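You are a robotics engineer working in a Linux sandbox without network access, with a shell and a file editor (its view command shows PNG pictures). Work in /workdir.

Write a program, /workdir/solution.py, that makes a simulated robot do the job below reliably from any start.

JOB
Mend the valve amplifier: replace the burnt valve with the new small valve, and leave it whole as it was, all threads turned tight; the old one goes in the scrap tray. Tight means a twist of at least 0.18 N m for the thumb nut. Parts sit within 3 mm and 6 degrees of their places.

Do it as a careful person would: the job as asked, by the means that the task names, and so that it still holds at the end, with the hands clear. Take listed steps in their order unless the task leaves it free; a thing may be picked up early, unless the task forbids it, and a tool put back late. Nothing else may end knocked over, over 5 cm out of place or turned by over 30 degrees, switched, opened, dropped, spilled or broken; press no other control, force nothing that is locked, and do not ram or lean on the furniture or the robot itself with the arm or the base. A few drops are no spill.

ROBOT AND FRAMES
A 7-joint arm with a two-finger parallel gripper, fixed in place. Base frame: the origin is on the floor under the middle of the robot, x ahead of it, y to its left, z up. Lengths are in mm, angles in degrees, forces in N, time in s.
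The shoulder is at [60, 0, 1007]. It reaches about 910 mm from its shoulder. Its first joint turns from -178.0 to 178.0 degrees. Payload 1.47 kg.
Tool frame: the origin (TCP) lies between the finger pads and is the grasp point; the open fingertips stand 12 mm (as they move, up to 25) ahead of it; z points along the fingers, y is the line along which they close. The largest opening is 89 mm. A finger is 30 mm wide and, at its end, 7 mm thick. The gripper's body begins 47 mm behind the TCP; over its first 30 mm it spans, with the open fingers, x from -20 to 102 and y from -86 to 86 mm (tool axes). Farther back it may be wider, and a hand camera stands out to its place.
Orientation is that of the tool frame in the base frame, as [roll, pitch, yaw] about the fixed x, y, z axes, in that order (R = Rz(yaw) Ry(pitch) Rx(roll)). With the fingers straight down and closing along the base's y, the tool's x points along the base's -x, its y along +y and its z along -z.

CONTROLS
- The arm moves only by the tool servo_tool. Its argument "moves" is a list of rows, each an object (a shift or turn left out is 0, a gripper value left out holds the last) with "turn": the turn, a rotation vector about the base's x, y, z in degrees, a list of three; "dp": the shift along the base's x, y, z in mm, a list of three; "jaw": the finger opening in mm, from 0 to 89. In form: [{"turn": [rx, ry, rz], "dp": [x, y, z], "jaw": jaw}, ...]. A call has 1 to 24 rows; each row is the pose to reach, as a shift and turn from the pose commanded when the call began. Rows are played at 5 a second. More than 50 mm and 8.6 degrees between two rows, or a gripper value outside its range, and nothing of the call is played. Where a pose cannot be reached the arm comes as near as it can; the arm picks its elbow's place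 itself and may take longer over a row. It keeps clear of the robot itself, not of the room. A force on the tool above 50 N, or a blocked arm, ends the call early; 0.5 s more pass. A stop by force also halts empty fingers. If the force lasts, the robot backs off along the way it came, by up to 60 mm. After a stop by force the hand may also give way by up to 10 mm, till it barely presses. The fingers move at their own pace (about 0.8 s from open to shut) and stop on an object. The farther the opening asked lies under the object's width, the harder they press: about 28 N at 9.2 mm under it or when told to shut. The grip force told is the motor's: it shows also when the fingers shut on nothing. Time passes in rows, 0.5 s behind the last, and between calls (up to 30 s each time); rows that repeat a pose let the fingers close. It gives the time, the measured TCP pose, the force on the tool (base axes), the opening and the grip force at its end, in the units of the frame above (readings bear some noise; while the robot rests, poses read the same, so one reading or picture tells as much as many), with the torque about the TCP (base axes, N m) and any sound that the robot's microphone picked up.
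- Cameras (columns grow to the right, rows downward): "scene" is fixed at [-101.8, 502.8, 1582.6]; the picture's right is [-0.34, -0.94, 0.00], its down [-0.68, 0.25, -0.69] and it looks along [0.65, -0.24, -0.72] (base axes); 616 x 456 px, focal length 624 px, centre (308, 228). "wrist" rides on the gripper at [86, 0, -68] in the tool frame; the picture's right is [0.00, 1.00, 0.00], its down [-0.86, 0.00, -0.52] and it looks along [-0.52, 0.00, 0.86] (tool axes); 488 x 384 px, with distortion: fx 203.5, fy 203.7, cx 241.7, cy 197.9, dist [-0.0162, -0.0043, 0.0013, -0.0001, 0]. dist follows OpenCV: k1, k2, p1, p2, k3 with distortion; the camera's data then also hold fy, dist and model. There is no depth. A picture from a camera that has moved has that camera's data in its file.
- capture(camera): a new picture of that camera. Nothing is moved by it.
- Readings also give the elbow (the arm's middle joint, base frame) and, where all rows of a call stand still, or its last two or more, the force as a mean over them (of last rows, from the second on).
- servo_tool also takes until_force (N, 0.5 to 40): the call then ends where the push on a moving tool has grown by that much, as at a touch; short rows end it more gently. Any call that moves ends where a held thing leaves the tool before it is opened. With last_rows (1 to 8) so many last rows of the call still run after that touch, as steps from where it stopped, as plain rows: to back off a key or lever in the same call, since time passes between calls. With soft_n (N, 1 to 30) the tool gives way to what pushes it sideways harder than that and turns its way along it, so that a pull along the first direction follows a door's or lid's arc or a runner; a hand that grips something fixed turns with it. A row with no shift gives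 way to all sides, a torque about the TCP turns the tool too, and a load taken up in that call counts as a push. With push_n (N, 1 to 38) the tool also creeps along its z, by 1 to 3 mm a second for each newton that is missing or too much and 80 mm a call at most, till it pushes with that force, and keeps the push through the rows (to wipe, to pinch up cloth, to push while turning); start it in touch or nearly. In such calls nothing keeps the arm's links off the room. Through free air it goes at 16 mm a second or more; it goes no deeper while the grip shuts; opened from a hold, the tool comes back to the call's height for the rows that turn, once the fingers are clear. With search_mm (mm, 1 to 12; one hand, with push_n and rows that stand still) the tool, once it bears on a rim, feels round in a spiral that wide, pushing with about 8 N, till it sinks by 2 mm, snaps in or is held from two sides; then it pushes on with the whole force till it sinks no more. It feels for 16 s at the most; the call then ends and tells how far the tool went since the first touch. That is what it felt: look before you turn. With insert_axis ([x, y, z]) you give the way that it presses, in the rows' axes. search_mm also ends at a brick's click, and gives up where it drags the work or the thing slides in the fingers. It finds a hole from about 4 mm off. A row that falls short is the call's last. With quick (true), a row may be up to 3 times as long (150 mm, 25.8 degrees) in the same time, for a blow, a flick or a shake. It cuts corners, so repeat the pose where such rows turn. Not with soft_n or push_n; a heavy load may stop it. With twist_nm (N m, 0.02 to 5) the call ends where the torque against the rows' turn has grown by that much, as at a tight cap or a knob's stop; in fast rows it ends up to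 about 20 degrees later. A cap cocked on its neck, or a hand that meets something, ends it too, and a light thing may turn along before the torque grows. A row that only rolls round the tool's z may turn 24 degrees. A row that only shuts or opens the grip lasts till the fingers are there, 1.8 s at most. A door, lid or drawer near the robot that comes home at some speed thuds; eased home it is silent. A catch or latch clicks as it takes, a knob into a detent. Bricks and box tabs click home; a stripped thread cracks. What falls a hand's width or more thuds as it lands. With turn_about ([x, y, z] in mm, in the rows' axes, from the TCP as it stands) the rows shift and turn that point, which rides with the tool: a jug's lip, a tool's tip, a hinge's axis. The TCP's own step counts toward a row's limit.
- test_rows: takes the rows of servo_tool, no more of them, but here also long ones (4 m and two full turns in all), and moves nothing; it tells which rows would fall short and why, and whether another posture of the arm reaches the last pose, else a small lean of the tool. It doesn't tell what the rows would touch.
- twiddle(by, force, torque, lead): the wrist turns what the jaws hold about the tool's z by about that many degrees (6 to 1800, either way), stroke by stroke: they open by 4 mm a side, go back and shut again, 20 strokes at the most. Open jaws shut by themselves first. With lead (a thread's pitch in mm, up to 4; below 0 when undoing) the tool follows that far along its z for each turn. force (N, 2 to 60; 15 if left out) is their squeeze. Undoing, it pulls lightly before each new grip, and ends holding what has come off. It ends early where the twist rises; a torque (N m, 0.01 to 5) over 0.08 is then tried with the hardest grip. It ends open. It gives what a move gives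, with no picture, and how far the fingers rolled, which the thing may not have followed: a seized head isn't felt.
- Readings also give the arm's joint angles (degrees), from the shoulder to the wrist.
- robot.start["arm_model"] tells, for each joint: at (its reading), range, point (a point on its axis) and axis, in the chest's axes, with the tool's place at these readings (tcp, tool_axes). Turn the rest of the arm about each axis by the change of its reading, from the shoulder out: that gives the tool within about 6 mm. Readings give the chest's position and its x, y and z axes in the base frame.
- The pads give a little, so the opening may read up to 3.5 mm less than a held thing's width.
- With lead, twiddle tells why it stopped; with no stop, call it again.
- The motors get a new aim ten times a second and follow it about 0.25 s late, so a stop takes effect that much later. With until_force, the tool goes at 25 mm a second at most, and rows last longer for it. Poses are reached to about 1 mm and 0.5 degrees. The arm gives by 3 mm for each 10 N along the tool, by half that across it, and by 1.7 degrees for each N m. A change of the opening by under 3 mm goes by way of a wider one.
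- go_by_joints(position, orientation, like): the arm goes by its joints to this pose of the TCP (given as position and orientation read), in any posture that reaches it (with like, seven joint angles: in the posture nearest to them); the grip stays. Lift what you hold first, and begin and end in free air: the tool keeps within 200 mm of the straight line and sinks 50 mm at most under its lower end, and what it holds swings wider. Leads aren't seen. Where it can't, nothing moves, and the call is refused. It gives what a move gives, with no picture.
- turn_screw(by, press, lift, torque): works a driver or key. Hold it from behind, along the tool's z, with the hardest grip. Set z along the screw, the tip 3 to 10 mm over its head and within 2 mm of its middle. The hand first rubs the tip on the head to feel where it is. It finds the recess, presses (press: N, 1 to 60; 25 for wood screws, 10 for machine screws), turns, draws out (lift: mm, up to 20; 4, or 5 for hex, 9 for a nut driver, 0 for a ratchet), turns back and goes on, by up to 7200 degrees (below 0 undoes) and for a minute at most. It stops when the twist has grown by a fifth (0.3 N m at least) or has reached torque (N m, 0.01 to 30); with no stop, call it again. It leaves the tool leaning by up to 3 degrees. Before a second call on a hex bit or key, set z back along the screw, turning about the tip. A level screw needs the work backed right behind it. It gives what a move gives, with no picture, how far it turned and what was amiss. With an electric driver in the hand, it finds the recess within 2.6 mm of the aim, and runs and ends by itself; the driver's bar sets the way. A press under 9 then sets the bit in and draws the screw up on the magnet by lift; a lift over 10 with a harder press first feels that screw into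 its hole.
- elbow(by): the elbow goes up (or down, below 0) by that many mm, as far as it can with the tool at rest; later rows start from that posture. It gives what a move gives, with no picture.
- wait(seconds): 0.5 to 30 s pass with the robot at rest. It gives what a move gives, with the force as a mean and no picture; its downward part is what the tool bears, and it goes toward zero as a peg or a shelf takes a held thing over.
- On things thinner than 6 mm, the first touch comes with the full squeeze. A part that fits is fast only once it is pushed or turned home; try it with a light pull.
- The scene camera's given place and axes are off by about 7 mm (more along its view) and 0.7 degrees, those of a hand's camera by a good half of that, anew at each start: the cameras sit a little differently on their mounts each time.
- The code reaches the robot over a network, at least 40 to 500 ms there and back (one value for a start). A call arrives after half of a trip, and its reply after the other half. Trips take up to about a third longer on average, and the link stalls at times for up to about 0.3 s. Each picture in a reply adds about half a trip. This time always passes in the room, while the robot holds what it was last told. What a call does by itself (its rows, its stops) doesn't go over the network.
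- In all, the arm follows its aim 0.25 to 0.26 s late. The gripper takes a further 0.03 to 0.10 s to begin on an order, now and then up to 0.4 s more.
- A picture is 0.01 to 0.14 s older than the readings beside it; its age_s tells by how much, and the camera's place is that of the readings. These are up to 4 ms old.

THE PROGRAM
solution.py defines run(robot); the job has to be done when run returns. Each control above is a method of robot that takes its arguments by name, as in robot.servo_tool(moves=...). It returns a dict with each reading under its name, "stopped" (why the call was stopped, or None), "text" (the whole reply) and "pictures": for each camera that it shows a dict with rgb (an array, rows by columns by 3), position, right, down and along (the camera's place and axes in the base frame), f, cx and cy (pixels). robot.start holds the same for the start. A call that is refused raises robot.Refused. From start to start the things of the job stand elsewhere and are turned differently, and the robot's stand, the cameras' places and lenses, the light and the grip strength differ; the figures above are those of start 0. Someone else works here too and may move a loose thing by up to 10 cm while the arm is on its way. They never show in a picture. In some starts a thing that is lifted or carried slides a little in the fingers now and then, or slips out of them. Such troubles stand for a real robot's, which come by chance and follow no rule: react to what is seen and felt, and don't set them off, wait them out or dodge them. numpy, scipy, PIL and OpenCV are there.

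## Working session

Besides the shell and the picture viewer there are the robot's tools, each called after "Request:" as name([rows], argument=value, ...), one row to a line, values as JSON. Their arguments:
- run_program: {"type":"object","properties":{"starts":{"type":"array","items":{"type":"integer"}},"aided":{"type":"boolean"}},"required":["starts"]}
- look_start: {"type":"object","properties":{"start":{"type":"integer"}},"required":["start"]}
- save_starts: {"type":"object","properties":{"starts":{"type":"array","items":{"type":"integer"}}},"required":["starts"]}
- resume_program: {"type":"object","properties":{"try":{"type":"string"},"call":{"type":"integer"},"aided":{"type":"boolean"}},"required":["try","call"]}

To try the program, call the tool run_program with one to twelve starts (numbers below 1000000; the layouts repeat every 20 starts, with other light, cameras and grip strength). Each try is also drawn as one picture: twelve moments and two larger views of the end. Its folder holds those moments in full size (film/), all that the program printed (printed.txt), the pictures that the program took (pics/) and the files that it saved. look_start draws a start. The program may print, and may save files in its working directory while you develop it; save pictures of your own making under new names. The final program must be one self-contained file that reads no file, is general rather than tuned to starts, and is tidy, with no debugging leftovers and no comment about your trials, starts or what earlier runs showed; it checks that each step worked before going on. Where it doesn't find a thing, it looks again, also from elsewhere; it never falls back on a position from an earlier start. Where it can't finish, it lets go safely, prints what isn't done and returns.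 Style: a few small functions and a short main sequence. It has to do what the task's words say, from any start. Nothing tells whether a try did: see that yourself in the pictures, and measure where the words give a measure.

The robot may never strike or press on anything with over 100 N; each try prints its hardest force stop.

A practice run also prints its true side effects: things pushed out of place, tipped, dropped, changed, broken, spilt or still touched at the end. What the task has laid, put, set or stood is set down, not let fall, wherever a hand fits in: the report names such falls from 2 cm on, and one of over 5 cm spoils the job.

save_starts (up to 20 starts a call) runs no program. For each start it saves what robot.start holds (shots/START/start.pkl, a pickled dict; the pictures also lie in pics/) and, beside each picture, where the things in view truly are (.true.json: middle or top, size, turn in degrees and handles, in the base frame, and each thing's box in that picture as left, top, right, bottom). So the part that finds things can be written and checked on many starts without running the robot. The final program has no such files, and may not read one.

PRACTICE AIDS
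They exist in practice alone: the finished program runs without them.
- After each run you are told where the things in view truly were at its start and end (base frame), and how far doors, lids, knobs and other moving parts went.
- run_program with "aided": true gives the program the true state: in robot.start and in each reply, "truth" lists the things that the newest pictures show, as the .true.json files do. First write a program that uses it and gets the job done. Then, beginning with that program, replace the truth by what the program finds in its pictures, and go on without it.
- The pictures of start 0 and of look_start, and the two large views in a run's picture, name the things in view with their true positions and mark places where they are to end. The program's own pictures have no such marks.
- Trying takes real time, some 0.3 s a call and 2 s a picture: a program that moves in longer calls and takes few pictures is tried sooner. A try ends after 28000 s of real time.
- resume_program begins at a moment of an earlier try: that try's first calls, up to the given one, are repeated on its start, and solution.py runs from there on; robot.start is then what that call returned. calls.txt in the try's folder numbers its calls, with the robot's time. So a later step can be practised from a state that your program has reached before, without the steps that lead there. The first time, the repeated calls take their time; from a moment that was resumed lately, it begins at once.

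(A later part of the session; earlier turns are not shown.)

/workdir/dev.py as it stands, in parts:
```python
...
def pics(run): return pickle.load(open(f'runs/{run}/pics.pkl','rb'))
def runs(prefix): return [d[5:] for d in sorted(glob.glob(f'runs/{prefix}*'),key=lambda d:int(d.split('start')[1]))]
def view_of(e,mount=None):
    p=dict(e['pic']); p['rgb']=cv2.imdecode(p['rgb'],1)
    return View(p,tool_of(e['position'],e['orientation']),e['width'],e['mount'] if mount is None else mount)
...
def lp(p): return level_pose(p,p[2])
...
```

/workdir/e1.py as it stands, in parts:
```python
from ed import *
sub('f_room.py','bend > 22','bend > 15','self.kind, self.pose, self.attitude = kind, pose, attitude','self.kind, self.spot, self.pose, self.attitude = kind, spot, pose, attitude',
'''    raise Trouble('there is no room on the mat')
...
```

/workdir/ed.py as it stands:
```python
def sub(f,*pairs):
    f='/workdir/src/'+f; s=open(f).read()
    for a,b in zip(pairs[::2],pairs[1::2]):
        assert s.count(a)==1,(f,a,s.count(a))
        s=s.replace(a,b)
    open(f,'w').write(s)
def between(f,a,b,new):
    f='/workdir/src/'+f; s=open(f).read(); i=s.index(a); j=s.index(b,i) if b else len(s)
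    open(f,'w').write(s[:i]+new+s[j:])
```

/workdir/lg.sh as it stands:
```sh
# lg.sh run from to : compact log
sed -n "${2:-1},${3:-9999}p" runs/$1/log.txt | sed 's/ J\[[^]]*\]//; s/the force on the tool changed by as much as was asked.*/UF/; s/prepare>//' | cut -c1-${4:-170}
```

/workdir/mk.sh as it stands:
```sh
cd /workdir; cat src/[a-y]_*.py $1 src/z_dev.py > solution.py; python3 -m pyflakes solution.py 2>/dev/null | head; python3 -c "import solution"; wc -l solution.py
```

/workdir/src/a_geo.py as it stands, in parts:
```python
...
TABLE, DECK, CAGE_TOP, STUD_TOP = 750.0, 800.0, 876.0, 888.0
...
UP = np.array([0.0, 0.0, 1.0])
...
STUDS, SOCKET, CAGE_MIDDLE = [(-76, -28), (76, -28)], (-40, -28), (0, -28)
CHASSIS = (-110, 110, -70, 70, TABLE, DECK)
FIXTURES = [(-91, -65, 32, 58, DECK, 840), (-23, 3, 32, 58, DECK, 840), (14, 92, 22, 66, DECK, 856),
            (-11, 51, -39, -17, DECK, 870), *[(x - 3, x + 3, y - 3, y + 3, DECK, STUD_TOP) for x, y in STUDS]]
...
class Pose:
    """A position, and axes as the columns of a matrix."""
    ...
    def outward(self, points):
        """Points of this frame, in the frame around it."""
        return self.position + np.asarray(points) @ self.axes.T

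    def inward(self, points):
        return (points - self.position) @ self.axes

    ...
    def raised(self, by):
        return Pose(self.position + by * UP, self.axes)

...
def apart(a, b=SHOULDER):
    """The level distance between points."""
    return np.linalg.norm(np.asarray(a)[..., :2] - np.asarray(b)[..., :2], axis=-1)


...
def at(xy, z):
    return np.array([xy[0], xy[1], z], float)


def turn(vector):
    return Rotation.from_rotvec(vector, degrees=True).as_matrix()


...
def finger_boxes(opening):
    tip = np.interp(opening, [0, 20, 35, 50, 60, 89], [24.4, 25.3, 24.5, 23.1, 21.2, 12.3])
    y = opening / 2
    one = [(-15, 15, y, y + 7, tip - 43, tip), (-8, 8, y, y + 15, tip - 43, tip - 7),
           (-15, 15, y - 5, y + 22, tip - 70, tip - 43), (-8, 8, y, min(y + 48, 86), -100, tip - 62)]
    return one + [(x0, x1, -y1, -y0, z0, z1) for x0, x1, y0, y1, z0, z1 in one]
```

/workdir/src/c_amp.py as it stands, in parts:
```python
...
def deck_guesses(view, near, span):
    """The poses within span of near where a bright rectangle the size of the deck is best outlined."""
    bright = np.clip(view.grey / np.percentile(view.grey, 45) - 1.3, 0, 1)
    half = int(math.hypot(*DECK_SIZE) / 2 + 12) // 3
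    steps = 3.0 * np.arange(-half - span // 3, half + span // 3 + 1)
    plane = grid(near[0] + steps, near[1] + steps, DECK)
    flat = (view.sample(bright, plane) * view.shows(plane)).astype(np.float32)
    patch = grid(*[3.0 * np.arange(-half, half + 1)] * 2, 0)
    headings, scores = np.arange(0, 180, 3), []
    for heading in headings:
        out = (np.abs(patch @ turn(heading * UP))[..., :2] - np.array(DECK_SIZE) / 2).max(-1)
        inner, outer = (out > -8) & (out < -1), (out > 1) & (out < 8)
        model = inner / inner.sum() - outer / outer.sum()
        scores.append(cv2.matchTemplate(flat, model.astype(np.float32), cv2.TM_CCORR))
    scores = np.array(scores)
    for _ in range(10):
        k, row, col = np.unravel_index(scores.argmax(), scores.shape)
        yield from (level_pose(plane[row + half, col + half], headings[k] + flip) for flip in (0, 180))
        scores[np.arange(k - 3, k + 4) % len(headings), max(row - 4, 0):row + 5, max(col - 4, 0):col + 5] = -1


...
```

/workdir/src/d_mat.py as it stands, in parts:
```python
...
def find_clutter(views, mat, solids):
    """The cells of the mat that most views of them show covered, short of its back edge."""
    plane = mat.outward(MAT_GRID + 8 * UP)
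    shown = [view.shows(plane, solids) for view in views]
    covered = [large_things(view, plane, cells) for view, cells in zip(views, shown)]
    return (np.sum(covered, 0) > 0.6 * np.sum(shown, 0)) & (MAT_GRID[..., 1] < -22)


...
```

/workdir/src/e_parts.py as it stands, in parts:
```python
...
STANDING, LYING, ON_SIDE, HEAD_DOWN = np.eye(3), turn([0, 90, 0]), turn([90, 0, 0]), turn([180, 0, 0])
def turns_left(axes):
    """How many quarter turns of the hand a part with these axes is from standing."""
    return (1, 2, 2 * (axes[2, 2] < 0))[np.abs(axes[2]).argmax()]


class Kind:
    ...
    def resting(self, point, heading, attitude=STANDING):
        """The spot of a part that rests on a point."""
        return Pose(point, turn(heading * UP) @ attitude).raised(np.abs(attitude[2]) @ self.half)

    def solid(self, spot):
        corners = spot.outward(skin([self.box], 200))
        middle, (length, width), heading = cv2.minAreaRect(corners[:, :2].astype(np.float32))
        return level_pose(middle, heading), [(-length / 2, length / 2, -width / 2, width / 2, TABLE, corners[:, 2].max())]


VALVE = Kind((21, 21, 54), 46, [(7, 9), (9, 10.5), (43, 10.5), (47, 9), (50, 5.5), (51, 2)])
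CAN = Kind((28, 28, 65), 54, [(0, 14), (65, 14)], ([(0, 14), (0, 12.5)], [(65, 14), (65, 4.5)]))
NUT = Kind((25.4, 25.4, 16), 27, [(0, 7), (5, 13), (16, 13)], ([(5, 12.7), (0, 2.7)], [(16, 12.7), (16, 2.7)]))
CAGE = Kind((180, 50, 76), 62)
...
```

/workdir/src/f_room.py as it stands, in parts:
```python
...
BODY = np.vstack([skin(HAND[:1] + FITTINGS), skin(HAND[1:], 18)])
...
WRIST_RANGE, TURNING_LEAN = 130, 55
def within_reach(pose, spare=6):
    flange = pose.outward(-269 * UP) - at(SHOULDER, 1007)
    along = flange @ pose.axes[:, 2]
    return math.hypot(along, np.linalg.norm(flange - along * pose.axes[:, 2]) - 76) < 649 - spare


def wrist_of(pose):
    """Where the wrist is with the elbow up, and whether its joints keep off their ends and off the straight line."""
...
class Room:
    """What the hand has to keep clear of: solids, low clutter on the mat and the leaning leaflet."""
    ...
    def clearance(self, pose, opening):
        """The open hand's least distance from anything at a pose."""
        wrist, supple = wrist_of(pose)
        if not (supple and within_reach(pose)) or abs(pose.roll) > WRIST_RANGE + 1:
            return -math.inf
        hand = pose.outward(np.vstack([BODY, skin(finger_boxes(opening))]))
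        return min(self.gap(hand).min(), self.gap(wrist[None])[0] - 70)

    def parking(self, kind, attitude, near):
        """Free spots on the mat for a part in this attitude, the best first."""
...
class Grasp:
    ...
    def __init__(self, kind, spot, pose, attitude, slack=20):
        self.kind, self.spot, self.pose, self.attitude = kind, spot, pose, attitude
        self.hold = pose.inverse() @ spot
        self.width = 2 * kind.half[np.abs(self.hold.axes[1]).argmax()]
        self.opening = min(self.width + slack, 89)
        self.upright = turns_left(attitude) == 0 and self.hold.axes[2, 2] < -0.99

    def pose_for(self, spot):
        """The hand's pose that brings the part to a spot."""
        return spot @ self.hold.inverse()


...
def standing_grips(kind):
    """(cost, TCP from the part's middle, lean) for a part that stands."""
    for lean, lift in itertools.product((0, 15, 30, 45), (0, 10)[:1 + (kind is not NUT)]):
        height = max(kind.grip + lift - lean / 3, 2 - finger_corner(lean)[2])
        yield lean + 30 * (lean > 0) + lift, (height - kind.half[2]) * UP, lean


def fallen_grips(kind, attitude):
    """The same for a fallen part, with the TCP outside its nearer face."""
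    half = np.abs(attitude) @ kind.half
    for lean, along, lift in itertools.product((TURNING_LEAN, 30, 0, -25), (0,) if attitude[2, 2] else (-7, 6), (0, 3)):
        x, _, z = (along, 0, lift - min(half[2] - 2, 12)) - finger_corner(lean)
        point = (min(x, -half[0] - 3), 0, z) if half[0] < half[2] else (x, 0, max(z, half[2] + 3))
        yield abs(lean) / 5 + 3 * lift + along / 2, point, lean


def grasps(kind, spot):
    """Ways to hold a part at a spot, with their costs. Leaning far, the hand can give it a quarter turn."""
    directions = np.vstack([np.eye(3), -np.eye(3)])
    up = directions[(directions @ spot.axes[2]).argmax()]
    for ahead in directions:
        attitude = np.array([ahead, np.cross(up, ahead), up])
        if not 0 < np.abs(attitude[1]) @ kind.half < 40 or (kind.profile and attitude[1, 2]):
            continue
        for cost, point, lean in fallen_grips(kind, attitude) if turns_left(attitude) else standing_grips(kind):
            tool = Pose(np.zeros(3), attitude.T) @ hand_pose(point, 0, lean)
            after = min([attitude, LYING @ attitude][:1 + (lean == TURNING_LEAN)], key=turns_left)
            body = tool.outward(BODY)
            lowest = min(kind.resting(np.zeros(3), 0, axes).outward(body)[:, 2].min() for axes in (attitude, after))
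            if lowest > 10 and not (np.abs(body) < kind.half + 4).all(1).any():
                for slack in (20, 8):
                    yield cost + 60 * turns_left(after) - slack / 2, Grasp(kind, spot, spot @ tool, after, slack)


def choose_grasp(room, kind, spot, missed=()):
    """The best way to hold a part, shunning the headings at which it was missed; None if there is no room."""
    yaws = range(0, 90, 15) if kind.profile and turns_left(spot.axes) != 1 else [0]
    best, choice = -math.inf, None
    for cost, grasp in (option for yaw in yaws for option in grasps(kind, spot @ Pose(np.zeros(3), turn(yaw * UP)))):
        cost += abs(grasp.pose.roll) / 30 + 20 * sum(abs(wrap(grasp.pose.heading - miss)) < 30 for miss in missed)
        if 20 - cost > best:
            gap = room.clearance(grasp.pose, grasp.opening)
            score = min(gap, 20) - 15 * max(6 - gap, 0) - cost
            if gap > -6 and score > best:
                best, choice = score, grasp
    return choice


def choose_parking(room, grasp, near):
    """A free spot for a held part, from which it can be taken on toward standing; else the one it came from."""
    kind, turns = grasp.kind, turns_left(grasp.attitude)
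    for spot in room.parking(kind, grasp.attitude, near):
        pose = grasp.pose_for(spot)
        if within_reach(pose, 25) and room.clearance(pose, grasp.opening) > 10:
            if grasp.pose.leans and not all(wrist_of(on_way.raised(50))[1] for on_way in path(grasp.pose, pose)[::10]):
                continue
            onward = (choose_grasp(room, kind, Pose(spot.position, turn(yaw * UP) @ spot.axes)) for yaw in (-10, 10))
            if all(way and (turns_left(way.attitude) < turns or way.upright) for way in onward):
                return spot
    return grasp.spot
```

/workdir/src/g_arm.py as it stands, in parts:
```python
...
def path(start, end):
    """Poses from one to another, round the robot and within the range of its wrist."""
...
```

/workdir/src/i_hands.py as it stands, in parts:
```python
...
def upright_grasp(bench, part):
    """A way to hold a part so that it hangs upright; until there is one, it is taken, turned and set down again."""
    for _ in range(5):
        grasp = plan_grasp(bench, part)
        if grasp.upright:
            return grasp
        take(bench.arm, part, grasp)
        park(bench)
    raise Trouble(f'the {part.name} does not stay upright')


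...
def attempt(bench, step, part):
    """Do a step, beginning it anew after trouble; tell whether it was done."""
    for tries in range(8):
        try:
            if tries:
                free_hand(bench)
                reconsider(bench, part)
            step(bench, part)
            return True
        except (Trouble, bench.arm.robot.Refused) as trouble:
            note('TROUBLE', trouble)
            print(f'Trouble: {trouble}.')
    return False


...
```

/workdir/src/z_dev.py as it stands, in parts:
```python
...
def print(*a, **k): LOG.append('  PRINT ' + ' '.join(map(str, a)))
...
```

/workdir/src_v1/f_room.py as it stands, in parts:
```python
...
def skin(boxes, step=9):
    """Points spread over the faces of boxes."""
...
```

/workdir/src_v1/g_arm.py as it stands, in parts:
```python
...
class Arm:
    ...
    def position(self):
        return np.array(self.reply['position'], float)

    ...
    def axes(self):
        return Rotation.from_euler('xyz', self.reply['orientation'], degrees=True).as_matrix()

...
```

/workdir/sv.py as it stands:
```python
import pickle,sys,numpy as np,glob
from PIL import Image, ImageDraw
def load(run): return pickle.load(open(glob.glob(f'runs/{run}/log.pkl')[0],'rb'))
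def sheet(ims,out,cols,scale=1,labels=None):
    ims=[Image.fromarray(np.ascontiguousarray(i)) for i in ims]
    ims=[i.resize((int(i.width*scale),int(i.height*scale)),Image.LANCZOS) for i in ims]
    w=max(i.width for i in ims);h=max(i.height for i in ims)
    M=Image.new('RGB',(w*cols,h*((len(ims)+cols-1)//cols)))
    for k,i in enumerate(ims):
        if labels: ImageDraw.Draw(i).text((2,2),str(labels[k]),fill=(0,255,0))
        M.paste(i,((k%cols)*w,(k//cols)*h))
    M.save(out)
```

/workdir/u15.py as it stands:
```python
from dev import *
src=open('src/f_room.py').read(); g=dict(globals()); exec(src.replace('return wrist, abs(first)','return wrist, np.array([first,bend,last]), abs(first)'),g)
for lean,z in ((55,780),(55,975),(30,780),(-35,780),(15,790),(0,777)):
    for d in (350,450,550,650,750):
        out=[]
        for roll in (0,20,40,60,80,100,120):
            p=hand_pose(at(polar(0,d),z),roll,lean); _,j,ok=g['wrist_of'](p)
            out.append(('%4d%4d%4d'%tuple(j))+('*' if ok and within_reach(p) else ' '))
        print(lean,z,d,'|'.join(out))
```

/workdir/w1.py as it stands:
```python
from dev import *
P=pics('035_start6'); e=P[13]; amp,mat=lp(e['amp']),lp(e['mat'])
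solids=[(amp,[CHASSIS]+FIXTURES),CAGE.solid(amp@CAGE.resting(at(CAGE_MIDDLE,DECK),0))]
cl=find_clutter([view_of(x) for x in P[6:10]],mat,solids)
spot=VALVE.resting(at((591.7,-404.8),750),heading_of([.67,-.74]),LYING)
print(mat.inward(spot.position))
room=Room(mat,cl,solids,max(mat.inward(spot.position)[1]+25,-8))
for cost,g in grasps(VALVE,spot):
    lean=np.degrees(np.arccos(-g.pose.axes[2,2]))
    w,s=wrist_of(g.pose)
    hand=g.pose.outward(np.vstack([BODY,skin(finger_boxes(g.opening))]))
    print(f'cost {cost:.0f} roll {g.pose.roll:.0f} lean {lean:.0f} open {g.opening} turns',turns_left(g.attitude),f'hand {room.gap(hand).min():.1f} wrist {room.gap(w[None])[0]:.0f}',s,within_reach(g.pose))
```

```bash
cd /workdir && python3 u15.py; cat > w2.py <<'E'
from dev import *
from collections import Counter
import re
def scene(run,k):
    P=pics(run); e=P[k]; amp,mat=lp(e['amp']),lp(e['mat'])
    solids=[(amp,[CHASSIS]+FIXTURES),CAGE.solid(amp@CAGE.resting(at(CAGE_MIDDLE,DECK),0))]
    cl=find_clutter([view_of(x) for x in P[6:10]],mat,solids)
    T={}
    for x in P[:k+1]:
        for t in x['truth'] or []: T[t['name']]=t
    return amp,mat,cl,T
if __name__=='__main__':
  for run,kind,xy,k in (('035_start21',CAN,(340,555),-1),('035_start10',NUT,(554,191),-1)):
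    k=len(pics(run))-1
    amp,mat,cl,T=scene(run,k)
    solids=[(amp,[CHASSIS]+FIXTURES)]
    for n,t in T.items():
        c=t.get('centre',t.get('top')); print(n,c,t.get('yaw'),mat.inward(np.array(c))[:2])
        if apart(c,xy)<20 or c[2]>800: continue
        if 'cage' in n: solids.append(CAGE.solid(CAGE.resting(at(c,750),t['yaw']+90)))
        for w,K in (('nut',NUT),('can',CAN),('new',VALVE)):
            if w in n: solids.append(K.solid(K.resting(at(c,750),0)))
    room=Room(mat,cl,solids,-8)
    spot=kind.resting(at(xy,750),0,HEAD_DOWN)
    g=choose_grasp(room,kind,spot); print(g.pose.roll,g.pose.axes[2,2],turns_left(g.attitude))
    C=Counter()
    for s in room.parking(kind,g.attitude,g.pose.position):
        pose=g.pose_for(s)
        if not within_reach(pose,25): C['reach']+=1; continue
        c=room.clearance(pose,g.opening)
        if c==-math.inf: C['stiff']+=1; continue
        if c<=10: C['tight']+=1; continue
        if g.pose.leans and not all(wrist_of(o.raised(50))[1] for o in path(g.pose,pose)[::10]): C['path']+=1; continue
        C['feasible']+=1
        if C['feasible']<300:
            ways=[choose_grasp(room,kind,Pose(s.position,turn(y*UP)@s.axes)) for y in (-10,10)]
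            C['on',tuple(w and turns_left(w.attitude) for w in ways)]+=1
    print(C)
E
time python3 w2.py
```

```text
55 780 350  180  42-180 |-139  45 170 |-104  50 164 | -78  56 161 | -58  64 158 | -43  72 158 | -30  80 161 
55 780 450  180  38-180 |-142  41 167 |-109  47 159 | -81  55 153*| -60  65 150*| -45  76 151*| -32  88 153*
55 780 550  180  31-180 |-141  34 162 |-107  43 151*| -80  54 144*| -60  67 141*| -45  83 141*| -35 102 142*
55 780 650  180  21-180 |-135  27 153 |-101  39 139*| -76  54 132*| -58  72 128*| -46  98 124 | -37 109 135 
55 780 750  180   7-180 |-122  20 136 | -89  37 122*| -68  57 116*| -55  81 112 | -47  96 122 | -38 108 134 
55 975 350    0   1   0 | -68  23  82*| -67  55 109*| -58  73 124*| -48  84 134*| -39  94 141*| -30 104 149*
55 975 450  180  21-180 |-101  17 114*| -77  44 114*| -64  65 122*| -52  80 129*| -42  94 135*| -33 108 142*
55 975 550  180  23-180 |-105  17 118*| -80  41 114*| -65  61 118*| -54  80 123*| -45  99 127*| -40 123 127 
55 975 650  180  19-180 | -98  16 110*| -77  39 108*| -64  61 111*| -54  84 113*| -49 109 112 | -41 121 126 
55 975 750    0  16   0*| -78  16  89*| -69  40  96*| -59  65  99*| -54  91 100 | -49 106 112 | -42 119 125 
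30 780 350  180   1-180 |-131   9 144 | -88  20 128*| -65  31 131*| -49  40 137*| -36  49 144*| -26  55 152*
30 780 450  180  19-180 |-122   8 135 | -81  20 120*| -61  31 123*| -47  42 130*| -35  53 138*| -25  62 147*
30 780 550    0  11   0 | -82   8  96 | -68  21 105*| -54  34 113*| -42  47 122*| -32  60 131*| -23  71 141*
30 780 650    0  24   0*| -48  11  63 | -52  25  88*| -45  40 101*| -37  56 112*| -29  72 122*| -22  93 131 
30 780 750    0  11   0 | -31  19  47*| -37  34  72*| -35  52  87*| -31  74  98 | -28  84 115 | -23  92 131 
-35 780 350    0  71   0*|   8  70   8*|  17  66  17*|  27  60  24*|  38  53  31*|  52  45  36*|  70  35  40*
-35 780 450    0  82   0*|   8  80  11*|  17  75  21*|  27  67  30*|  37  57  37*|  51  47  44*|  68  35  48*
-35 780 550    0 105   0 |   8 100  14*|  17  89  26*|  26  77  37*|  35  64  45*|  47  51  52*|  61  37  58*
-35 780 650    0 108   0 |   9 107  16 |  18 103  31 |  25  96  46 |  33  77  55*|  42  58  63*|  53  41  70*
-35 780 750    0 108   0 |   9 107  16 |  18 102  32 |  26  96  47 |  32  86  62 |  36  75  78 |  42  51  85*
15 790 350    0   7   0 | -27  10  45 | -34  17  73*| -33  24  94*| -29  31 111*| -23  37 126*| -17  42 140*
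15 790 450    0  10   0 | -22  13  40 | -30  19  69*| -30  27  90*| -26  34 107*| -21  41 123*| -16  47 137*
15 790 550    0  16   0*| -15  19  34*| -23  25  62*| -24  33  84*| -22  41 102*| -19  49 118*| -14  56 134*
15 790 650    0  26   0*| -11  28  30*| -17  35  56*| -19  43  77*| -18  52  96*| -16  61 113*| -13  71 129*
15 790 750    0  42   0*|  -7  44  26*| -12  51  49*| -14  64  69 | -15  73  89 | -14  79 108 | -12  84 126 
0 777 350    0  26   0*|   0  26  19*|   0  26  40*|   0  26  59*|   0  26  79*|   0  26  99*|   0  26 119*
0 777 450    0  31   0*|   0  31  20*|   0  31  40*|   0  31  59*|   0  31  80*|   0  31 100*|   0  31 119*
0 777 550    0  40   0*|   0  40  20*|   0  40  40*|   0  40  59*|   0  40  80*|   0  40  99*|   0  40 119*
0 777 650    0  52   0*|   0  52  19*|   0  52  40*|   0  52  59*|   0  52  80*|   0  52  99*|   0  52 119*
0 777 750    0  74   0 |   0  74  19 |   0  74  40 |   0  74  59 |   0  74  79 |   0  74  99 |   0  74 119 
valve amplifier [418.0, 350.0, 819.0] -52.0 [  -0.9 -181.9]
valve cage [157.0, 626.0, 788.0] -99.0 [-380.6 -169.7]
small valve [242.0, 541.0, 777.0] 116.0 [-260.4 -170.2]
shield can [331.0, 530.0, 782.0] 148.0 [-189.4 -115.4]
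thumb nut [203.0, 460.0, 758.0] -91.0 [-231.  -255.2]
scrap [573.0, 187.0, 754.0] -84.0 [ 223.9 -188.6]
scrap tray [573.0, 187.0, 764.0] -84.0 [ 223.9 -188.6]
valve holder [455.0, 521.0, 762.0] -25.0 [-95.  -34.4]
amplifier leaflet [604.0, 590.0, 883.0] -45.0 [-37.8 119.5]
tall valve [396.0, 332.0, 838.0] -52.0 [  -3.9 -210.2]
ink pad [873.0, 343.0, 758.0] -45.0 [327.1 133.4]
orange jack plug [39.0, 805.0, 757.0] -45.0 [-590.4 -125.6]
orange patch lead [-15.0, 718.0, 754.0] None [-567.5 -225.4]
burnt valve [371.0, 364.0, 832.0] -52.0 [ -44.2 -205.1]
disc write button [526.0, 888.0, 782.0] None [-303.   276.2]
12.099590627261989 -1.0 2
Counter({'tight': 1473, 'feasible': 899, ('on', (1, 1)): 232, ('on', (np.int64(2), np.int64(2))): 30, ('on', (1, np.int64(2))): 21, ('on', (np.int64(2), 1)): 16})
valve amplifier [621.0, 11.0, 819.0] -95.0 [  -0.7 -204.5]
valve cage [594.0, 350.0, 788.0] -107.0 [-339.7 -231.2]
small valve [735.0, -67.0, 777.0] -83.0 [ 77.4 -90.6]
thumb nut [597.0, -190.0, 758.0] -5.0 [ 200.3 -228.7]
scrap [733.0, -233.0, 754.0] -113.0 [243.4 -92.7]
scrap tray [733.0, -233.0, 764.0] -113.0 [243.4 -92.7]
valve holder [760.0, 163.0, 762.0] -74.0 [-152.6  -65.4]
amplifier leaflet [935.0, -54.0, 883.0] -93.0 [ 64.6 109.4]
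shield can [577.0, -290.0, 782.0] 141.0 [ 300.3 -248.8]
tall valve [590.0, -27.0, 838.0] -95.0 [  37.3 -235.5]
ink pad [960.0, -375.0, 758.0] -90.0 [385.6 134.2]
orange jack plug [697.0, 542.0, 757.0] -90.0 [-531.6 -128. ]
orange patch lead [598.0, 518.0, 754.0] None [-507.7 -227.1]
burnt valve [597.0, 53.0, 832.0] -95.0 [ -42.7 -228.5]
disc write button [1100.0, 256.0, 782.0] None [-245.3  274.7]
marker pen [1100.0, 470.0, 759.0] -10.0 [-459.3  274.9]
battery charger [1189.0, 100.0, 762.0] -90.0 [-89.2 363.6]
-52.15295238650356 -0.573576436351046 1
Counter({'tight': 644, 'reach': 421, 'path': 41, 'feasible': 22, ('on', (1, 1)): 17, ('on', (np.int64(0), 1)): 3, ('on', (1, np.int64(0))): 2})
real	0m53.454s
user	0m53.205s
sys	0m0.252s
```

```bash
cd /workdir && python3 ev2.py 035_start2 "nut" 14 | grep start2\ | cut -c1-1200; tail -32 runs/035_start2/log.txt | sed 's/the force on the tool changed by as much as was asked.*/UF/; s/ J\[[^]]*\]//' | cut -c1-200; python3 ev2.py 035_start17 "" 30 | grep -o "<[^>]*>" | tr '\n' ' '
```

```text
start2 @246 nut 26.1; inspect [215 524 762] [0.73 0.68 0] 0.38; inspect [214 527 762] [0.79 0.62 0] 0.48; closer [214 527 762] [0.75 0.66 0] 0.47 4 T=nut[214 528 763 132 90]; grasp nut [206 520 777] -33 -1 45 False; park [199 468 762] [-1 0 0]; down nut [0.54 0.14 -0.30]; inspect [197 467 762] [0.60 -0.80 0] 0.45; closer [197 466 762] [0.72 -0.69 0] 0.50 3 T=nut[197 467 763 45 90]; grasp nut [211 453 778] 64 -0.57 45 False; park [185 510 758] [0 0 1]; down nut [0.46 0.34 2.31]; inspect [186 511 758] [0 0 1] 0.65; closer [186 510 758] [0 0 1] 0.54 4 T=nut[186 511 758 -79 0]
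start2 @344 nut 36.8; inspect [349 323 762] [0.92 -0.39 0] 0.14; inspect [378 378 762] [0.83 0.56 0] 0.43; closer [379 380 758] [0 0 -1] 0.45 4 T=nut[379 380 758 -171 180]; grasp nut [379 380 777] -20 -1 45 False; <375 the fingers met something over the n>; inspect [377 380 762] [0.99 0.10 0] 0.41; closer [379 380 758] [0 0 -1] 0.37 3 T=nut[379 380 758 -171 180]; grasp nut [379 380 777] -20 -1 45 False; <387 the fingers met something over the n>; inspect [377 379 762] [0.95 0.33 0] 0.44; closer [379 380 758] [0 0 -1] 0.48 4 T=nut[379 380 758 -171 180]; grasp nut [379 380 777] -20 -1 45 False; <403 the fingers met something over the n>
460 upright_grasp>plan_grasp>locate>inspect_round>side_views>look_from>travel>glide t951 [377.5 381.0 974.6] F[-0.70 -0.40 -0.40] T-0.01 w88.9 
461 upright_grasp>plan_grasp>locate>inspect_round>side_views>look_from>travel>glide t953 [376.1 379.0 927.7] F[0.40 0.70 -0.10] T-0.02 w88.9 
462 upright_grasp>plan_grasp>locate>inspect_round>side_views>look_from>look PIC 72 amplifier[488 361 819 -60 0] cage[157 623 788 -139 0] valve[464 347 838 -60 0] valve[484 313 838 -60 0] valve[285 540
  # closer [379.6 380.8 758.0] [0.00 -0.00 -1.00] 0.47 4
  # grasp thumb nut [379.6 380.8 777.0] -20.0 -1.00 45.4 False
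463 upright_grasp>take>close_on>travel>glide t955 [376.2 379.2 975.2] F[-0.60 -0.10 -0.30] T0.01 w88.9 
464 upright_grasp>take>close_on>travel>glide t959 [380.6 381.0 974.4] F[-0.70 -0.80 0.50] T-0.03 w45.2 
465 upright_grasp>take>close_on>glide t966 [379.4 380.3 823.6] F[-0.60 -0.70 0.90] T0.06 w45.2 stopped in row 18: UF
  # TROUBLE the fingers met something over the thumb nut
  PRINT Trouble: the fingers met something over the thumb nut.
466 free_hand>glide t969 [379.6 380.5 976.0] F[-0.20 0.30 0.00] T-0.05 w45.2 
467 upright_grasp>plan_grasp>locate>inspect_round>close_views>look_from>travel>glide t972 [378.2 382.9 924.3] F[0.30 0.00 0.30] T0.01 w88.3 
468 upright_grasp>plan_grasp>locate>inspect_round>close_views>look_from>look PIC 73 amplifier[488 361 819 -60 0] cage[157 623 788 -139 0] valve[464 347 838 -60 0] valve[484 313 838 -60 0] valve[285 54
469 upright_grasp>plan_grasp>locate>inspect_round>close_views>look_from>travel>glide t973 [378.1 381.9 974.9] F[-0.50 -0.80 -0.60] T-0.01 w88.3 
470 upright_grasp>plan_grasp>locate>inspect_round>close_views>look_from>travel>glide t976 [379.7 379.4 925.0] F[0.40 0.10 -0.30] T0.01 w88.3 
471 upright_grasp>plan_grasp>locate>inspect_round>close_views>look_from>look PIC 74 amplifier[488 361 819 -60 0] cage[157 623 788 -139 0] valve[464 347 838 -60 0] valve[484 313 838 -60 0] valve[285 54
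  # inspect [379.6 380.8 750.0] [377.6 379.1 762.7] [0.97 0.26 0.00] 0.43
472 upright_grasp>plan_grasp>locate>inspect_round>side_views>look_from>travel>glide t978 [379.9 378.9 974.7] F[-0.90 0.00 1.00] T0.03 w88.3 
473 upright_grasp>plan_grasp>locate>inspect_round>side_views>look_from>travel>glide t984 [378.4 380.6 928.2] F[0.70 -0.40 0.20] T-0.02 w88.3 
474 upright_grasp>plan_grasp>locate>inspect_round>side_views>look_from>look PIC 75 amplifier[488 361 819 -60 0] cage[157 623 788 -139 0] valve[464 347 838 -60 0] valve[484 313 838 -60 0] valve[285 540
475 upright_grasp>plan_grasp>locate>inspect_round>side_views>look_from>travel>glide t985 [378.7 380.6 976.1] F[-0.10 0.40 -0.60] T-0.01 w88.3 
476 upright_grasp>plan_grasp>locate>inspect_round>side_views>look_from>travel>glide t990 [377.7 378.7 974.5] F[0.70 -1.10 -0.50] T-0.02 w88.3 
477 upright_grasp>plan_grasp>locate>inspect_round>side_views>look_from>travel>glide t992 [376.7 378.8 926.5] F[-1.00 0.20 0.00] T0.0 w88.3 
478 upright_grasp>plan_grasp>locate>inspect_round>side_views>look_from>look PIC 76 amplifier[488 361 819 -60 0] cage[157 623 788 -139 0] valve[464 347 838 -60 0] valve[484 313 838 -60 0] valve[285 540
  # closer [378.8 380.6 758.0] [0.00 -0.00 -1.00] 0.44 4
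  # grasp thumb nut [378.8 380.6 777.0] -20.0 -1.00 45.4 False
479 upright_grasp>take>close_on>travel>glide t994 [376.3 378.2 976.2] F[0.00 -0.10 0.90] T0.0 w88.3 
480 upright_grasp>take>close_on>travel>glide t999 [379.7 382.0 974.2] F[0.10 0.20 -0.20] T0.0 w45.5 
481 upright_grasp>take>close_on>glide t1007 [378.9 380.3 784.9] F[0.10 -0.70 1.40] T-0.01 w45.5 stopped in row 23: UF
  # TROUBLE the fingers met something over the thumb nut
  PRINT Trouble: the fingers met something over the thumb nut.
  PRINT  nut False
<299 the nut slipped out of the fingers> <300 the arm fell short: stopped in row 1> <644 the new does not stay upright> 
```

```bash
cd /workdir && cp -r src src_v2 && python3 - <<'E'
from ed import *
sub('f_room.py',
"""        wrist, supple = wrist_of(pose)
        if not (supple and within_reach(pose)) or abs(pose.roll) > WRIST_RANGE + 1:
            return -math.inf
        hand = pose.outward(np.vstack([BODY, skin(finger_boxes(opening))]))
        return min(self.gap(hand).min(), self.gap(wrist[None])[0] - 70)
""",
"""        if not within_reach(pose) or abs(pose.roll) > WRIST_RANGE + 1:
            return -math.inf
        hand = pose.outward(np.vstack([BODY, skin(finger_boxes(opening))]))
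        return min(self.gap(hand).min(), self.gap(wrist_of(pose)[0][None])[0] - 70)
""",
"""        self.upright = turns_left(attitude) == 0 and self.hold.axes[2, 2] < -0.99
""",
"""        self.upright = turns_left(attitude) == 0 and self.hold.axes[2, 2] < -0.99 and abs(self.hold.position[0]) < 1
""",
"""        yield lean + 30 * (lean > 0) + lift, (height - kind.half[2]) * UP, lean
""",
"""        for along in (0,) if lean else (0, -8, 8):
            yield lean + 30 * bool(lean or along) + lift, (along, 0, height - kind.half[2]), lean
""",
"""    for lean, along, lift in itertools.product((TURNING_LEAN, 30, 0, -25), (0,) if attitude[2, 2] else (-7, 6), (0, 3)):
""",
"""    offsets = {0: 0, -8: 8, 8: 8} if attitude[2, 2] else {-7: 0, 6: 6}
    for lean, along, lift in itertools.product((TURNING_LEAN, 30, 0, -25), offsets, (0, 3)):
""",
"""        yield abs(lean) / 5 + 3 * lift + along / 2, point, lean
""",
"""        yield abs(lean) / 5 + 3 * lift + offsets[along], point, lean
""",
"""        if 20 - cost > best:
            gap = room.clearance(grasp.pose, grasp.opening)
            score = min(gap, 20) - 15 * max(6 - gap, 0) - cost
""",
"""        if 20 - cost > best:
            gap = room.clearance(grasp.pose, grasp.opening)
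            strain = 0 if wrist_of(grasp.pose)[1] else 200 * (1 + grasp.pose.axes[2, 2])
            score = min(gap, 20) - 15 * max(6 - gap, 0) - cost - strain
""")
between('f_room.py','def choose_parking',None,'''def can_park(room, grasp, spot):
    """Whether the hand has room to set a part on a spot, with its wrist at ease there and, once so, on the way."""
    pose = grasp.pose_for(spot)
    if not (within_reach(pose, 25) and room.clearance(pose, grasp.opening) > 10 and wrist_of(pose)[1]):
        return False
    at_ease = [wrist_of(on_way.raised(50))[1] for on_way in path(grasp.pose, pose)[::10] if on_way.leans]
    return at_ease == sorted(at_ease)


def leads_on(room, kind, spot):
    """Whether a part set about on this spot can be taken upright or turned on toward standing, with room to spare."""
    ways = (choose_grasp(room, kind, Pose(spot.position, turn(yaw * UP) @ spot.axes)) for yaw in (-10, 10))
    return all(way and (way.upright or turns_left(way.attitude) < turns_left(spot.axes))
               and room.clearance(way.pose, way.opening) > 9 for way in ways)


def choose_parking(room, grasp, near):
    """A free spot for a held part, if possible one that leads on; with none, the spot that it came from."""
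    spots = (spot for spot in room.parking(grasp.kind, grasp.attitude, near) if can_park(room, grasp, spot))
    first = next(spots, grasp.spot)
    tried = itertools.chain([first], itertools.islice(spots, 0, 900, 3))
    return next((spot for spot in tried if leads_on(room, grasp.kind, spot)), first)
''')
E
cat > w3.py <<'E'
"""offline chains: random fallen parts in real rooms"""
from dev import *
import sys
from multiprocessing import Pool
def scene(run):
    P=pics(run); k=max(i for i,e in enumerate(P) if 'can' in (e['where'] or '') or True); 
    k=next(i for i,e in enumerate(P) if e['where'].startswith(('scrap','drop','<')) or 'drop' in e['where'])
    e=P[k]; amp,mat=lp(e['amp']),lp(e['mat'])
    solids=[(amp,[CHASSIS]+FIXTURES),CAGE.solid(amp@CAGE.resting(at(CAGE_MIDDLE,DECK),0))]
    cl=find_clutter([view_of(x) for x in P[6:10]],mat,solids)
    solids=solids[:1]; parks=[]
    for l in open(f'runs/{run}/log.txt'):
        if l.startswith('  # park'): parks.append(np.array([float(x) for x in l.split('[')[1].split(']')[0].split()]))
        if f'PIC {k} ' in l: break
    T={}
    for x in P[:k+8]:
        for t in x['truth'] or []: T[t['name']]=t
    t=T['valve cage']; solids.append(CAGE.solid(CAGE.resting(at(t['centre'],750),t['yaw']+0)))
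    solids+=[CAN.solid(CAN.resting(at(parks[-1],750),0)),NUT.solid(NUT.resting(at(parks[-3],750),0)),VALVE.solid(VALVE.resting(at(T['small valve']['centre'],750),0))]
    return amp,mat,cl,solids
def chain(a):
    run,seed,name=a; rng=np.random.default_rng(seed); kind=dict(nut=NUT,can=CAN,valve=VALVE)[name]
    amp,mat,cl,solids=scene(run); room=Room(mat,cl,solids,-8)
    att=[STANDING,LYING,HEAD_DOWN][seed%3] if kind is not VALVE else LYING
    while 1:
        p=mat.outward((rng.uniform(-330,200),rng.uniform(-300,-40),0)); spot=kind.resting(at(p,750),rng.uniform(0,360),att)
        g=room.gap(spot.outward(skin([kind.box],6))).min()
        if g>0 and apart(p)<760 and (g<12 or rng.random()<.3): break
    out=[f'{run[4:]} {name} t{turns_left(att)} d{apart(p):.0f} g{g:.0f}:']; t0=time.time(); ok=False
    for i in range(6):
        gr=choose_grasp(room,kind,spot)
        if not gr: out.append('NOROOM'); break
        if gr.upright: ok=True; break
        new=choose_parking(room,gr,gr.pose.position)
        out.append(f'l{np.degrees(np.arccos(-gr.pose.axes[2,2])):.0f} r{gr.pose.roll:.0f} c{room.clearance(gr.pose,gr.opening):.0f}{"" if wrist_of(gr.pose)[1] else "!"}>t{turns_left(new.axes)}{"BACK" if new is gr.spot else ""};')
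        spot=Pose(new.position+at(rng.normal(0,1,2),0),turn(rng.normal(0,6)*UP)@new.axes)
        if kind.profile and turns_left(spot.axes)!=1: spot=kind.resting(at(spot.position,750),0,STANDING if turns_left(spot.axes)==0 else HEAD_DOWN)
    return ok,i,' '.join(out)+f' {time.time()-t0:.0f}s'
if __name__=='__main__':
    R=[r for r in runs('035')+runs('032') if r not in('035_start6',)]
    jobs=[(r,100*i+s,sys.argv[1]) for i,r in enumerate(R) for s in range(int(sys.argv[2]))]
    res=Pool().map(chain,jobs,1)
    from collections import Counter
    print(Counter((ok,i) for ok,i,_ in res))
    for ok,i,t in res:
        if not ok or i>3 or '!' in t: print(t)
E
nproc; python3 w1.py >/dev/null; time python3 w3.py nut 6
```

```text
2/workdir/w3.py:35: RuntimeWarning: invalid value encountered in arccos
  out.append(f'l{np.degrees(np.arccos(-gr.pose.axes[2,2])):.0f} r{gr.pose.roll:.0f} c{room.clearance(gr.pose,gr.opening):.0f}{"" if wrist_of(gr.pose)[1] else "!"}>t{turns_left(new.axes)}{"BACK" if new is gr.spot else ""};')
/workdir/w3.py:35: RuntimeWarning: invalid value encountered in arccos
  out.append(f'l{np.degrees(np.arccos(-gr.pose.axes[2,2])):.0f} r{gr.pose.roll:.0f} c{room.clearance(gr.pose,gr.opening):.0f}{"" if wrist_of(gr.pose)[1] else "!"}>t{turns_left(new.axes)}{"BACK" if new is gr.spot else ""};')
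Traceback (most recent call last):
  File "/workdir/w3.py", line 44, in <module>
    print(Counter((ok,i) for ok,i,_ in res))
          ~~~~~~~^^^^^^^^^^^^^^^^^^^^^^^^^^
  File "/workdir/w3.py", line 44, in <genexpr>
    print(Counter((ok,i) for ok,i,_ in res))
                             ^^^^^^
TypeError: cannot unpack non-iterable NoneType object

real	4m48.147s
user	9m28.015s
sys	0m2.012s
```

```bash
cd /workdir && python3 - <<'E'
s=open('w3.py').read()
s=s.replace("amp,mat,cl,solids=scene(run); room","amp,mat,cl,solids=SC[run]; room").replace("np.arccos(-gr.pose.axes[2,2])","np.arccos(min(1,-gr.pose.axes[2,2]))")
s=s.replace("""    R=[r for r in runs('035')+runs('032') if r not in('035_start6',)]
""","""    SC={}
    for r in runs('035')+runs('032')+runs('033'):
        try:
            if int(r.split('start')[1])%20 not in [int(x.split('start')[1])%20 for x in SC]: SC[r]=scene(r)
        except StopIteration: pass
    R=list(SC); print(len(R))
""")
open('w3.py','w').write(s)
E
export OMP_NUM_THREADS=1 OPENBLAS_NUM_THREADS=1; time python3 w3.py nut 6
```

```text
18
Counter({(True, 2): 28, (True, 0): 26, (True, 3): 19, (False, 0): 11, (True, 1): 10, (True, 4): 8, (True, 5): 3, (False, 5): 3})
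start2 nut t0 d454 g16: l30 r-8 c7!>t0; 1s
start10 nut t1 d707 g4: NOROOM 0s
start10 nut t2 d581 g2: l55 r44 c5>t1; l30 r-119 c13>t1; l0 r105 c12>t1; l55 r68 c20>t0; 14s
start10 nut t2 d654 g11: l0 r-62 c-0>t2; l55 r-50 c11>t1; l0 r59 c17>t1; l55 r-65 c20>t0; 37s
start14 nut t2 d583 g25: l0 r-123 c16>t2; l0 r-95 c25>t2; l55 r-44 c25>t1; l30 r49 c42>t1; l55 r-52 c27>t0; 24s
start17 nut t2 d652 g22: l0 r32 c10>t2; l55 r-59 c19>t1; l0 r-111 c45>t1; l55 r-93 c23>t0; 23s
start19 nut t1 d504 g1: NOROOM 0s
start21 nut t2 d521 g7: l0 r-110 c6>t2; l0 r5 c31>t2; l0 r5 c32>t2; l0 r5 c30>t2; l0 r5 c30>t2; l0 r5 c32>t2; 19s
start21 nut t2 d444 g6: l0 r130 c11>t2; l0 r-7 c23>t2; l55 r-70 c8>t1; l0 r-56 c27>t1; l55 r-63 c30>t0; 22s
start21 nut t1 d580 g1: NOROOM 0s
start0 nut t0 d690 g2: NOROOM 1s
start0 nut t1 d614 g11: NOROOM 0s
start3 nut t2 d550 g1: l0 r-44 c8>t2; l55 r-52 c20>t1; l0 r-81 c19>t1; l55 r87 c15>t0; 6s
start3 nut t1 d665 g11: NOROOM 0s
start3 nut t2 d630 g1: l0 r-22 c12>t2; l0 r-70 c21>t2; l55 r-89 c21>t1; l0 r-97 c17>t1; l55 r-81 c27>t0; 36s
start7 nut t2 d580 g23: l0 r51 c23>t2; l55 r43 c14>t1; l0 r24 c24>t1; l55 r-66 c14>t0; 13s
start8 nut t1 d475 g8: NOROOM 0s
start9 nut t1 d610 g6: NOROOM 0s
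start9 nut t2 d531 g5: l0 r56 c3>t2; l0 r20 c25>t2; l0 r20 c26>t2; l0 r20 c26>t2; l0 r20 c24>t2; l0 r20 c25>t2; 9s
start9 nut t2 d671 g10: l0 r-10 c16>t2; l0 r20 c23>t2; l0 r20 c24>t2; l0 r20 c25>t2; l0 r20 c24>t2; l0 r20 c24>t2; 7s
start12 nut t2 d666 g9: l0 r-24 c19>t2; l55 r-64 c29>t1; l0 r83 c42>t1; l55 r-83 c24>t0; 7s
start12 nut t1 d735 g28: NOROOM 0s
start13 nut t1 d518 g26: l30 r-9 c16!>t1; l55 r83 c26>t0; 2s
start13 nut t2 d749 g30: l55 r-42 c4>t1; l0 r58 c19>t1; l0 r-66 c14>t1; l55 r106 c13>t0; 8s
start16 nut t2 d648 g21: l0 r22 c19>t2; l55 r39 c9>t1; l0 r-68 c36>t1; l55 r-87 c24>t0; 26s
start16 nut t1 d626 g21: l30 r-11 c1!>t1; l55 r-74 c25>t0; 5s
start18 nut t1 d631 g11: NOROOM 0s
start6 nut t1 d543 g3: NOROOM 0s
real	4m16.396s
user	8m16.478s
sys	0m0.445s
```

```bash
cd /workdir && python3 - <<'E'
from ed import *
sub('f_room.py',"(kind.profile and attitude[1, 2])","(kind in (VALVE, CAN) and attitude[1, 2])")
s=open('w3.py').read()
s=s.replace("    return amp,mat,cl,solids\n","""    home=CAGE.solid(amp@CAGE.resting(at(CAGE_MIDDLE,DECK),0))
    S=dict(nut=[solids[0],home,solids[3]],cage=[solids[0],solids[3],NUT.solid(NUT.resting(at(parks[-4],750),0))],can=solids[:2]+solids[3:4],valve=solids[:4])
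    return amp,mat,cl,S[sys.argv[1]]
""").replace("dict(nut=NUT,","dict(cage=CAGE,nut=NUT,").replace("[STANDING,LYING,HEAD_DOWN][seed%3]","[STANDING,LYING if kind is not CAGE else ON_SIDE,HEAD_DOWN if kind is not CAGE else ON_SIDE][seed%3]").replace("g<12 or rng.random()<.3","g<12 or rng.random()<.6")
open('w3.py','w').write(s)
E
export OMP_NUM_THREADS=1 OPENBLAS_NUM_THREADS=1; time python3 w3.py nut 6
```

```text
18
Counter({(True, 2): 55, (True, 0): 28, (True, 1): 11, (True, 3): 11, (False, 0): 3})
start2 nut t0 d454 g16: l30 r-8 c7!>t0; 1s
start17 nut t1 d415 g17: l30 r22 c6!>t1; l55 r54 c62>t0; 1s
start21 nut t1 d580 g1: NOROOM 0s
start0 nut t0 d690 g2: NOROOM 0s
start9 nut t1 d610 g6: NOROOM 0s
start13 nut t1 d518 g26: l30 r-9 c16!>t1; l55 r-81 c31>t0; 3s
start6 nut t2 d449 g5: l55 r3 c12!>t1; l55 r-110 c38>t0; 5s
real	1m20.800s
user	2m29.462s
sys	0m0.444s
```

```bash
cd /workdir && export OMP_NUM_THREADS=1 OPENBLAS_NUM_THREADS=1; time python3 w3.py cage 3; time python3 w3.py valve 2
```

```text
18
Counter({(True, 0): 18, (True, 2): 16, (True, 3): 12, (True, 5): 3, (False, 5): 3, (True, 4): 2})
start2 cage t2 d617 g11: l55 r-102 c37>t1; l30 r-85 c88>t1; l30 r-72 c76>t1; l30 r36 c87>t1; l55 r-81 c77>t0; 18s
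start10 cage t2 d673 g52: l0 r-10 c76>t2; l55 r61 c23>t1; l30 r83 c70>t1; l30 r32 c65>t1; l30 r-75 c141>t1; l55 r90 c42>t0; 17s
start14 cage t2 d586 g0: l55 r-88 c18>t1; l30 r82 c31>t1; l30 r75 c22>t1; l30 r-103 c78>t1; l30 r-38 c84>t1; l30 r-41 c83>t1; 31s
start0 cage t2 d457 g1: l0 r35 c31>t2; l55 r-71 c57>t1; l30 r-87 c95>t1; l55 r83 c80>t0; 5s
start3 cage t2 d470 g12: l0 r16 c12>t2; l55 r61 c43>t1; l30 r87 c99>t1; l30 r37 c84>t1; l30 r-44 c113>t1; l55 r98 c77>t0; 12s
start12 cage t2 d609 g57: l0 r14 c44>t2; l55 r52 c26>t1; l30 r81 c67>t1; l30 r-28 c98>t1; l55 r78 c49>t0; 3s
start12 cage t2 d752 g7: l30 r57 c7>t2; l55 r64 c17>t1; l30 r82 c67>t1; l30 r-41 c106>t1; l55 r75 c48>t0; 3s
start15 cage t2 d678 g7: l0 r-128 c20>t2BACK; l55 r64 c16>t1; l30 r-34 c85>t1; l55 r68 c51>t0; 1s
18
Counter({(True, 2): 22, (True, 1): 8, (False, 0): 4, (True, 4): 1, (True, 3): 1})
start2 valve t1 d454 g3: l30 r-24 c7!>t1; l55 r105 c17>t0; 3s
start17 valve t1 d576 g1: l55 r56 c4>t1; l0 r-125 c51>t1; l0 r60 c26>t1; l55 r-104 c10>t0; 14s
start0 valve t1 d690 g4: NOROOM 0s
start7 valve t1 d564 g18: l55 r20 c8!>t1; l55 r-115 c19>t0; 3s
start9 valve t1 d683 g6: l30 r-5 c18!>t1; l55 r122 c43>t0; 2s
start9 valve t1 d531 g7: NOROOM 0s
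start12 valve t1 d510 g15: l55 r15 c18!>t0; 0s
start13 valve t1 d699 g4: NOROOM 0s
start18 valve t1 d390 g21: l55 r-35 c10!>t0; 0s
start15 valve t1 d521 g2: NOROOM 0s
real	1m34.439s
user	2m59.785s
sys	0m0.197s

real	1m12.540s
user	2m13.030s
sys	0m0.260s
```

```bash
cd /workdir && python3 - <<'E'
from ed import *
sub('i_hands.py',"    for _ in range(5):\n        grasp = plan_grasp","    for _ in range(7):\n        grasp = plan_grasp","range(8)","range(10)")
E
bash mk.sh
```

```text
1549 solution.py
```

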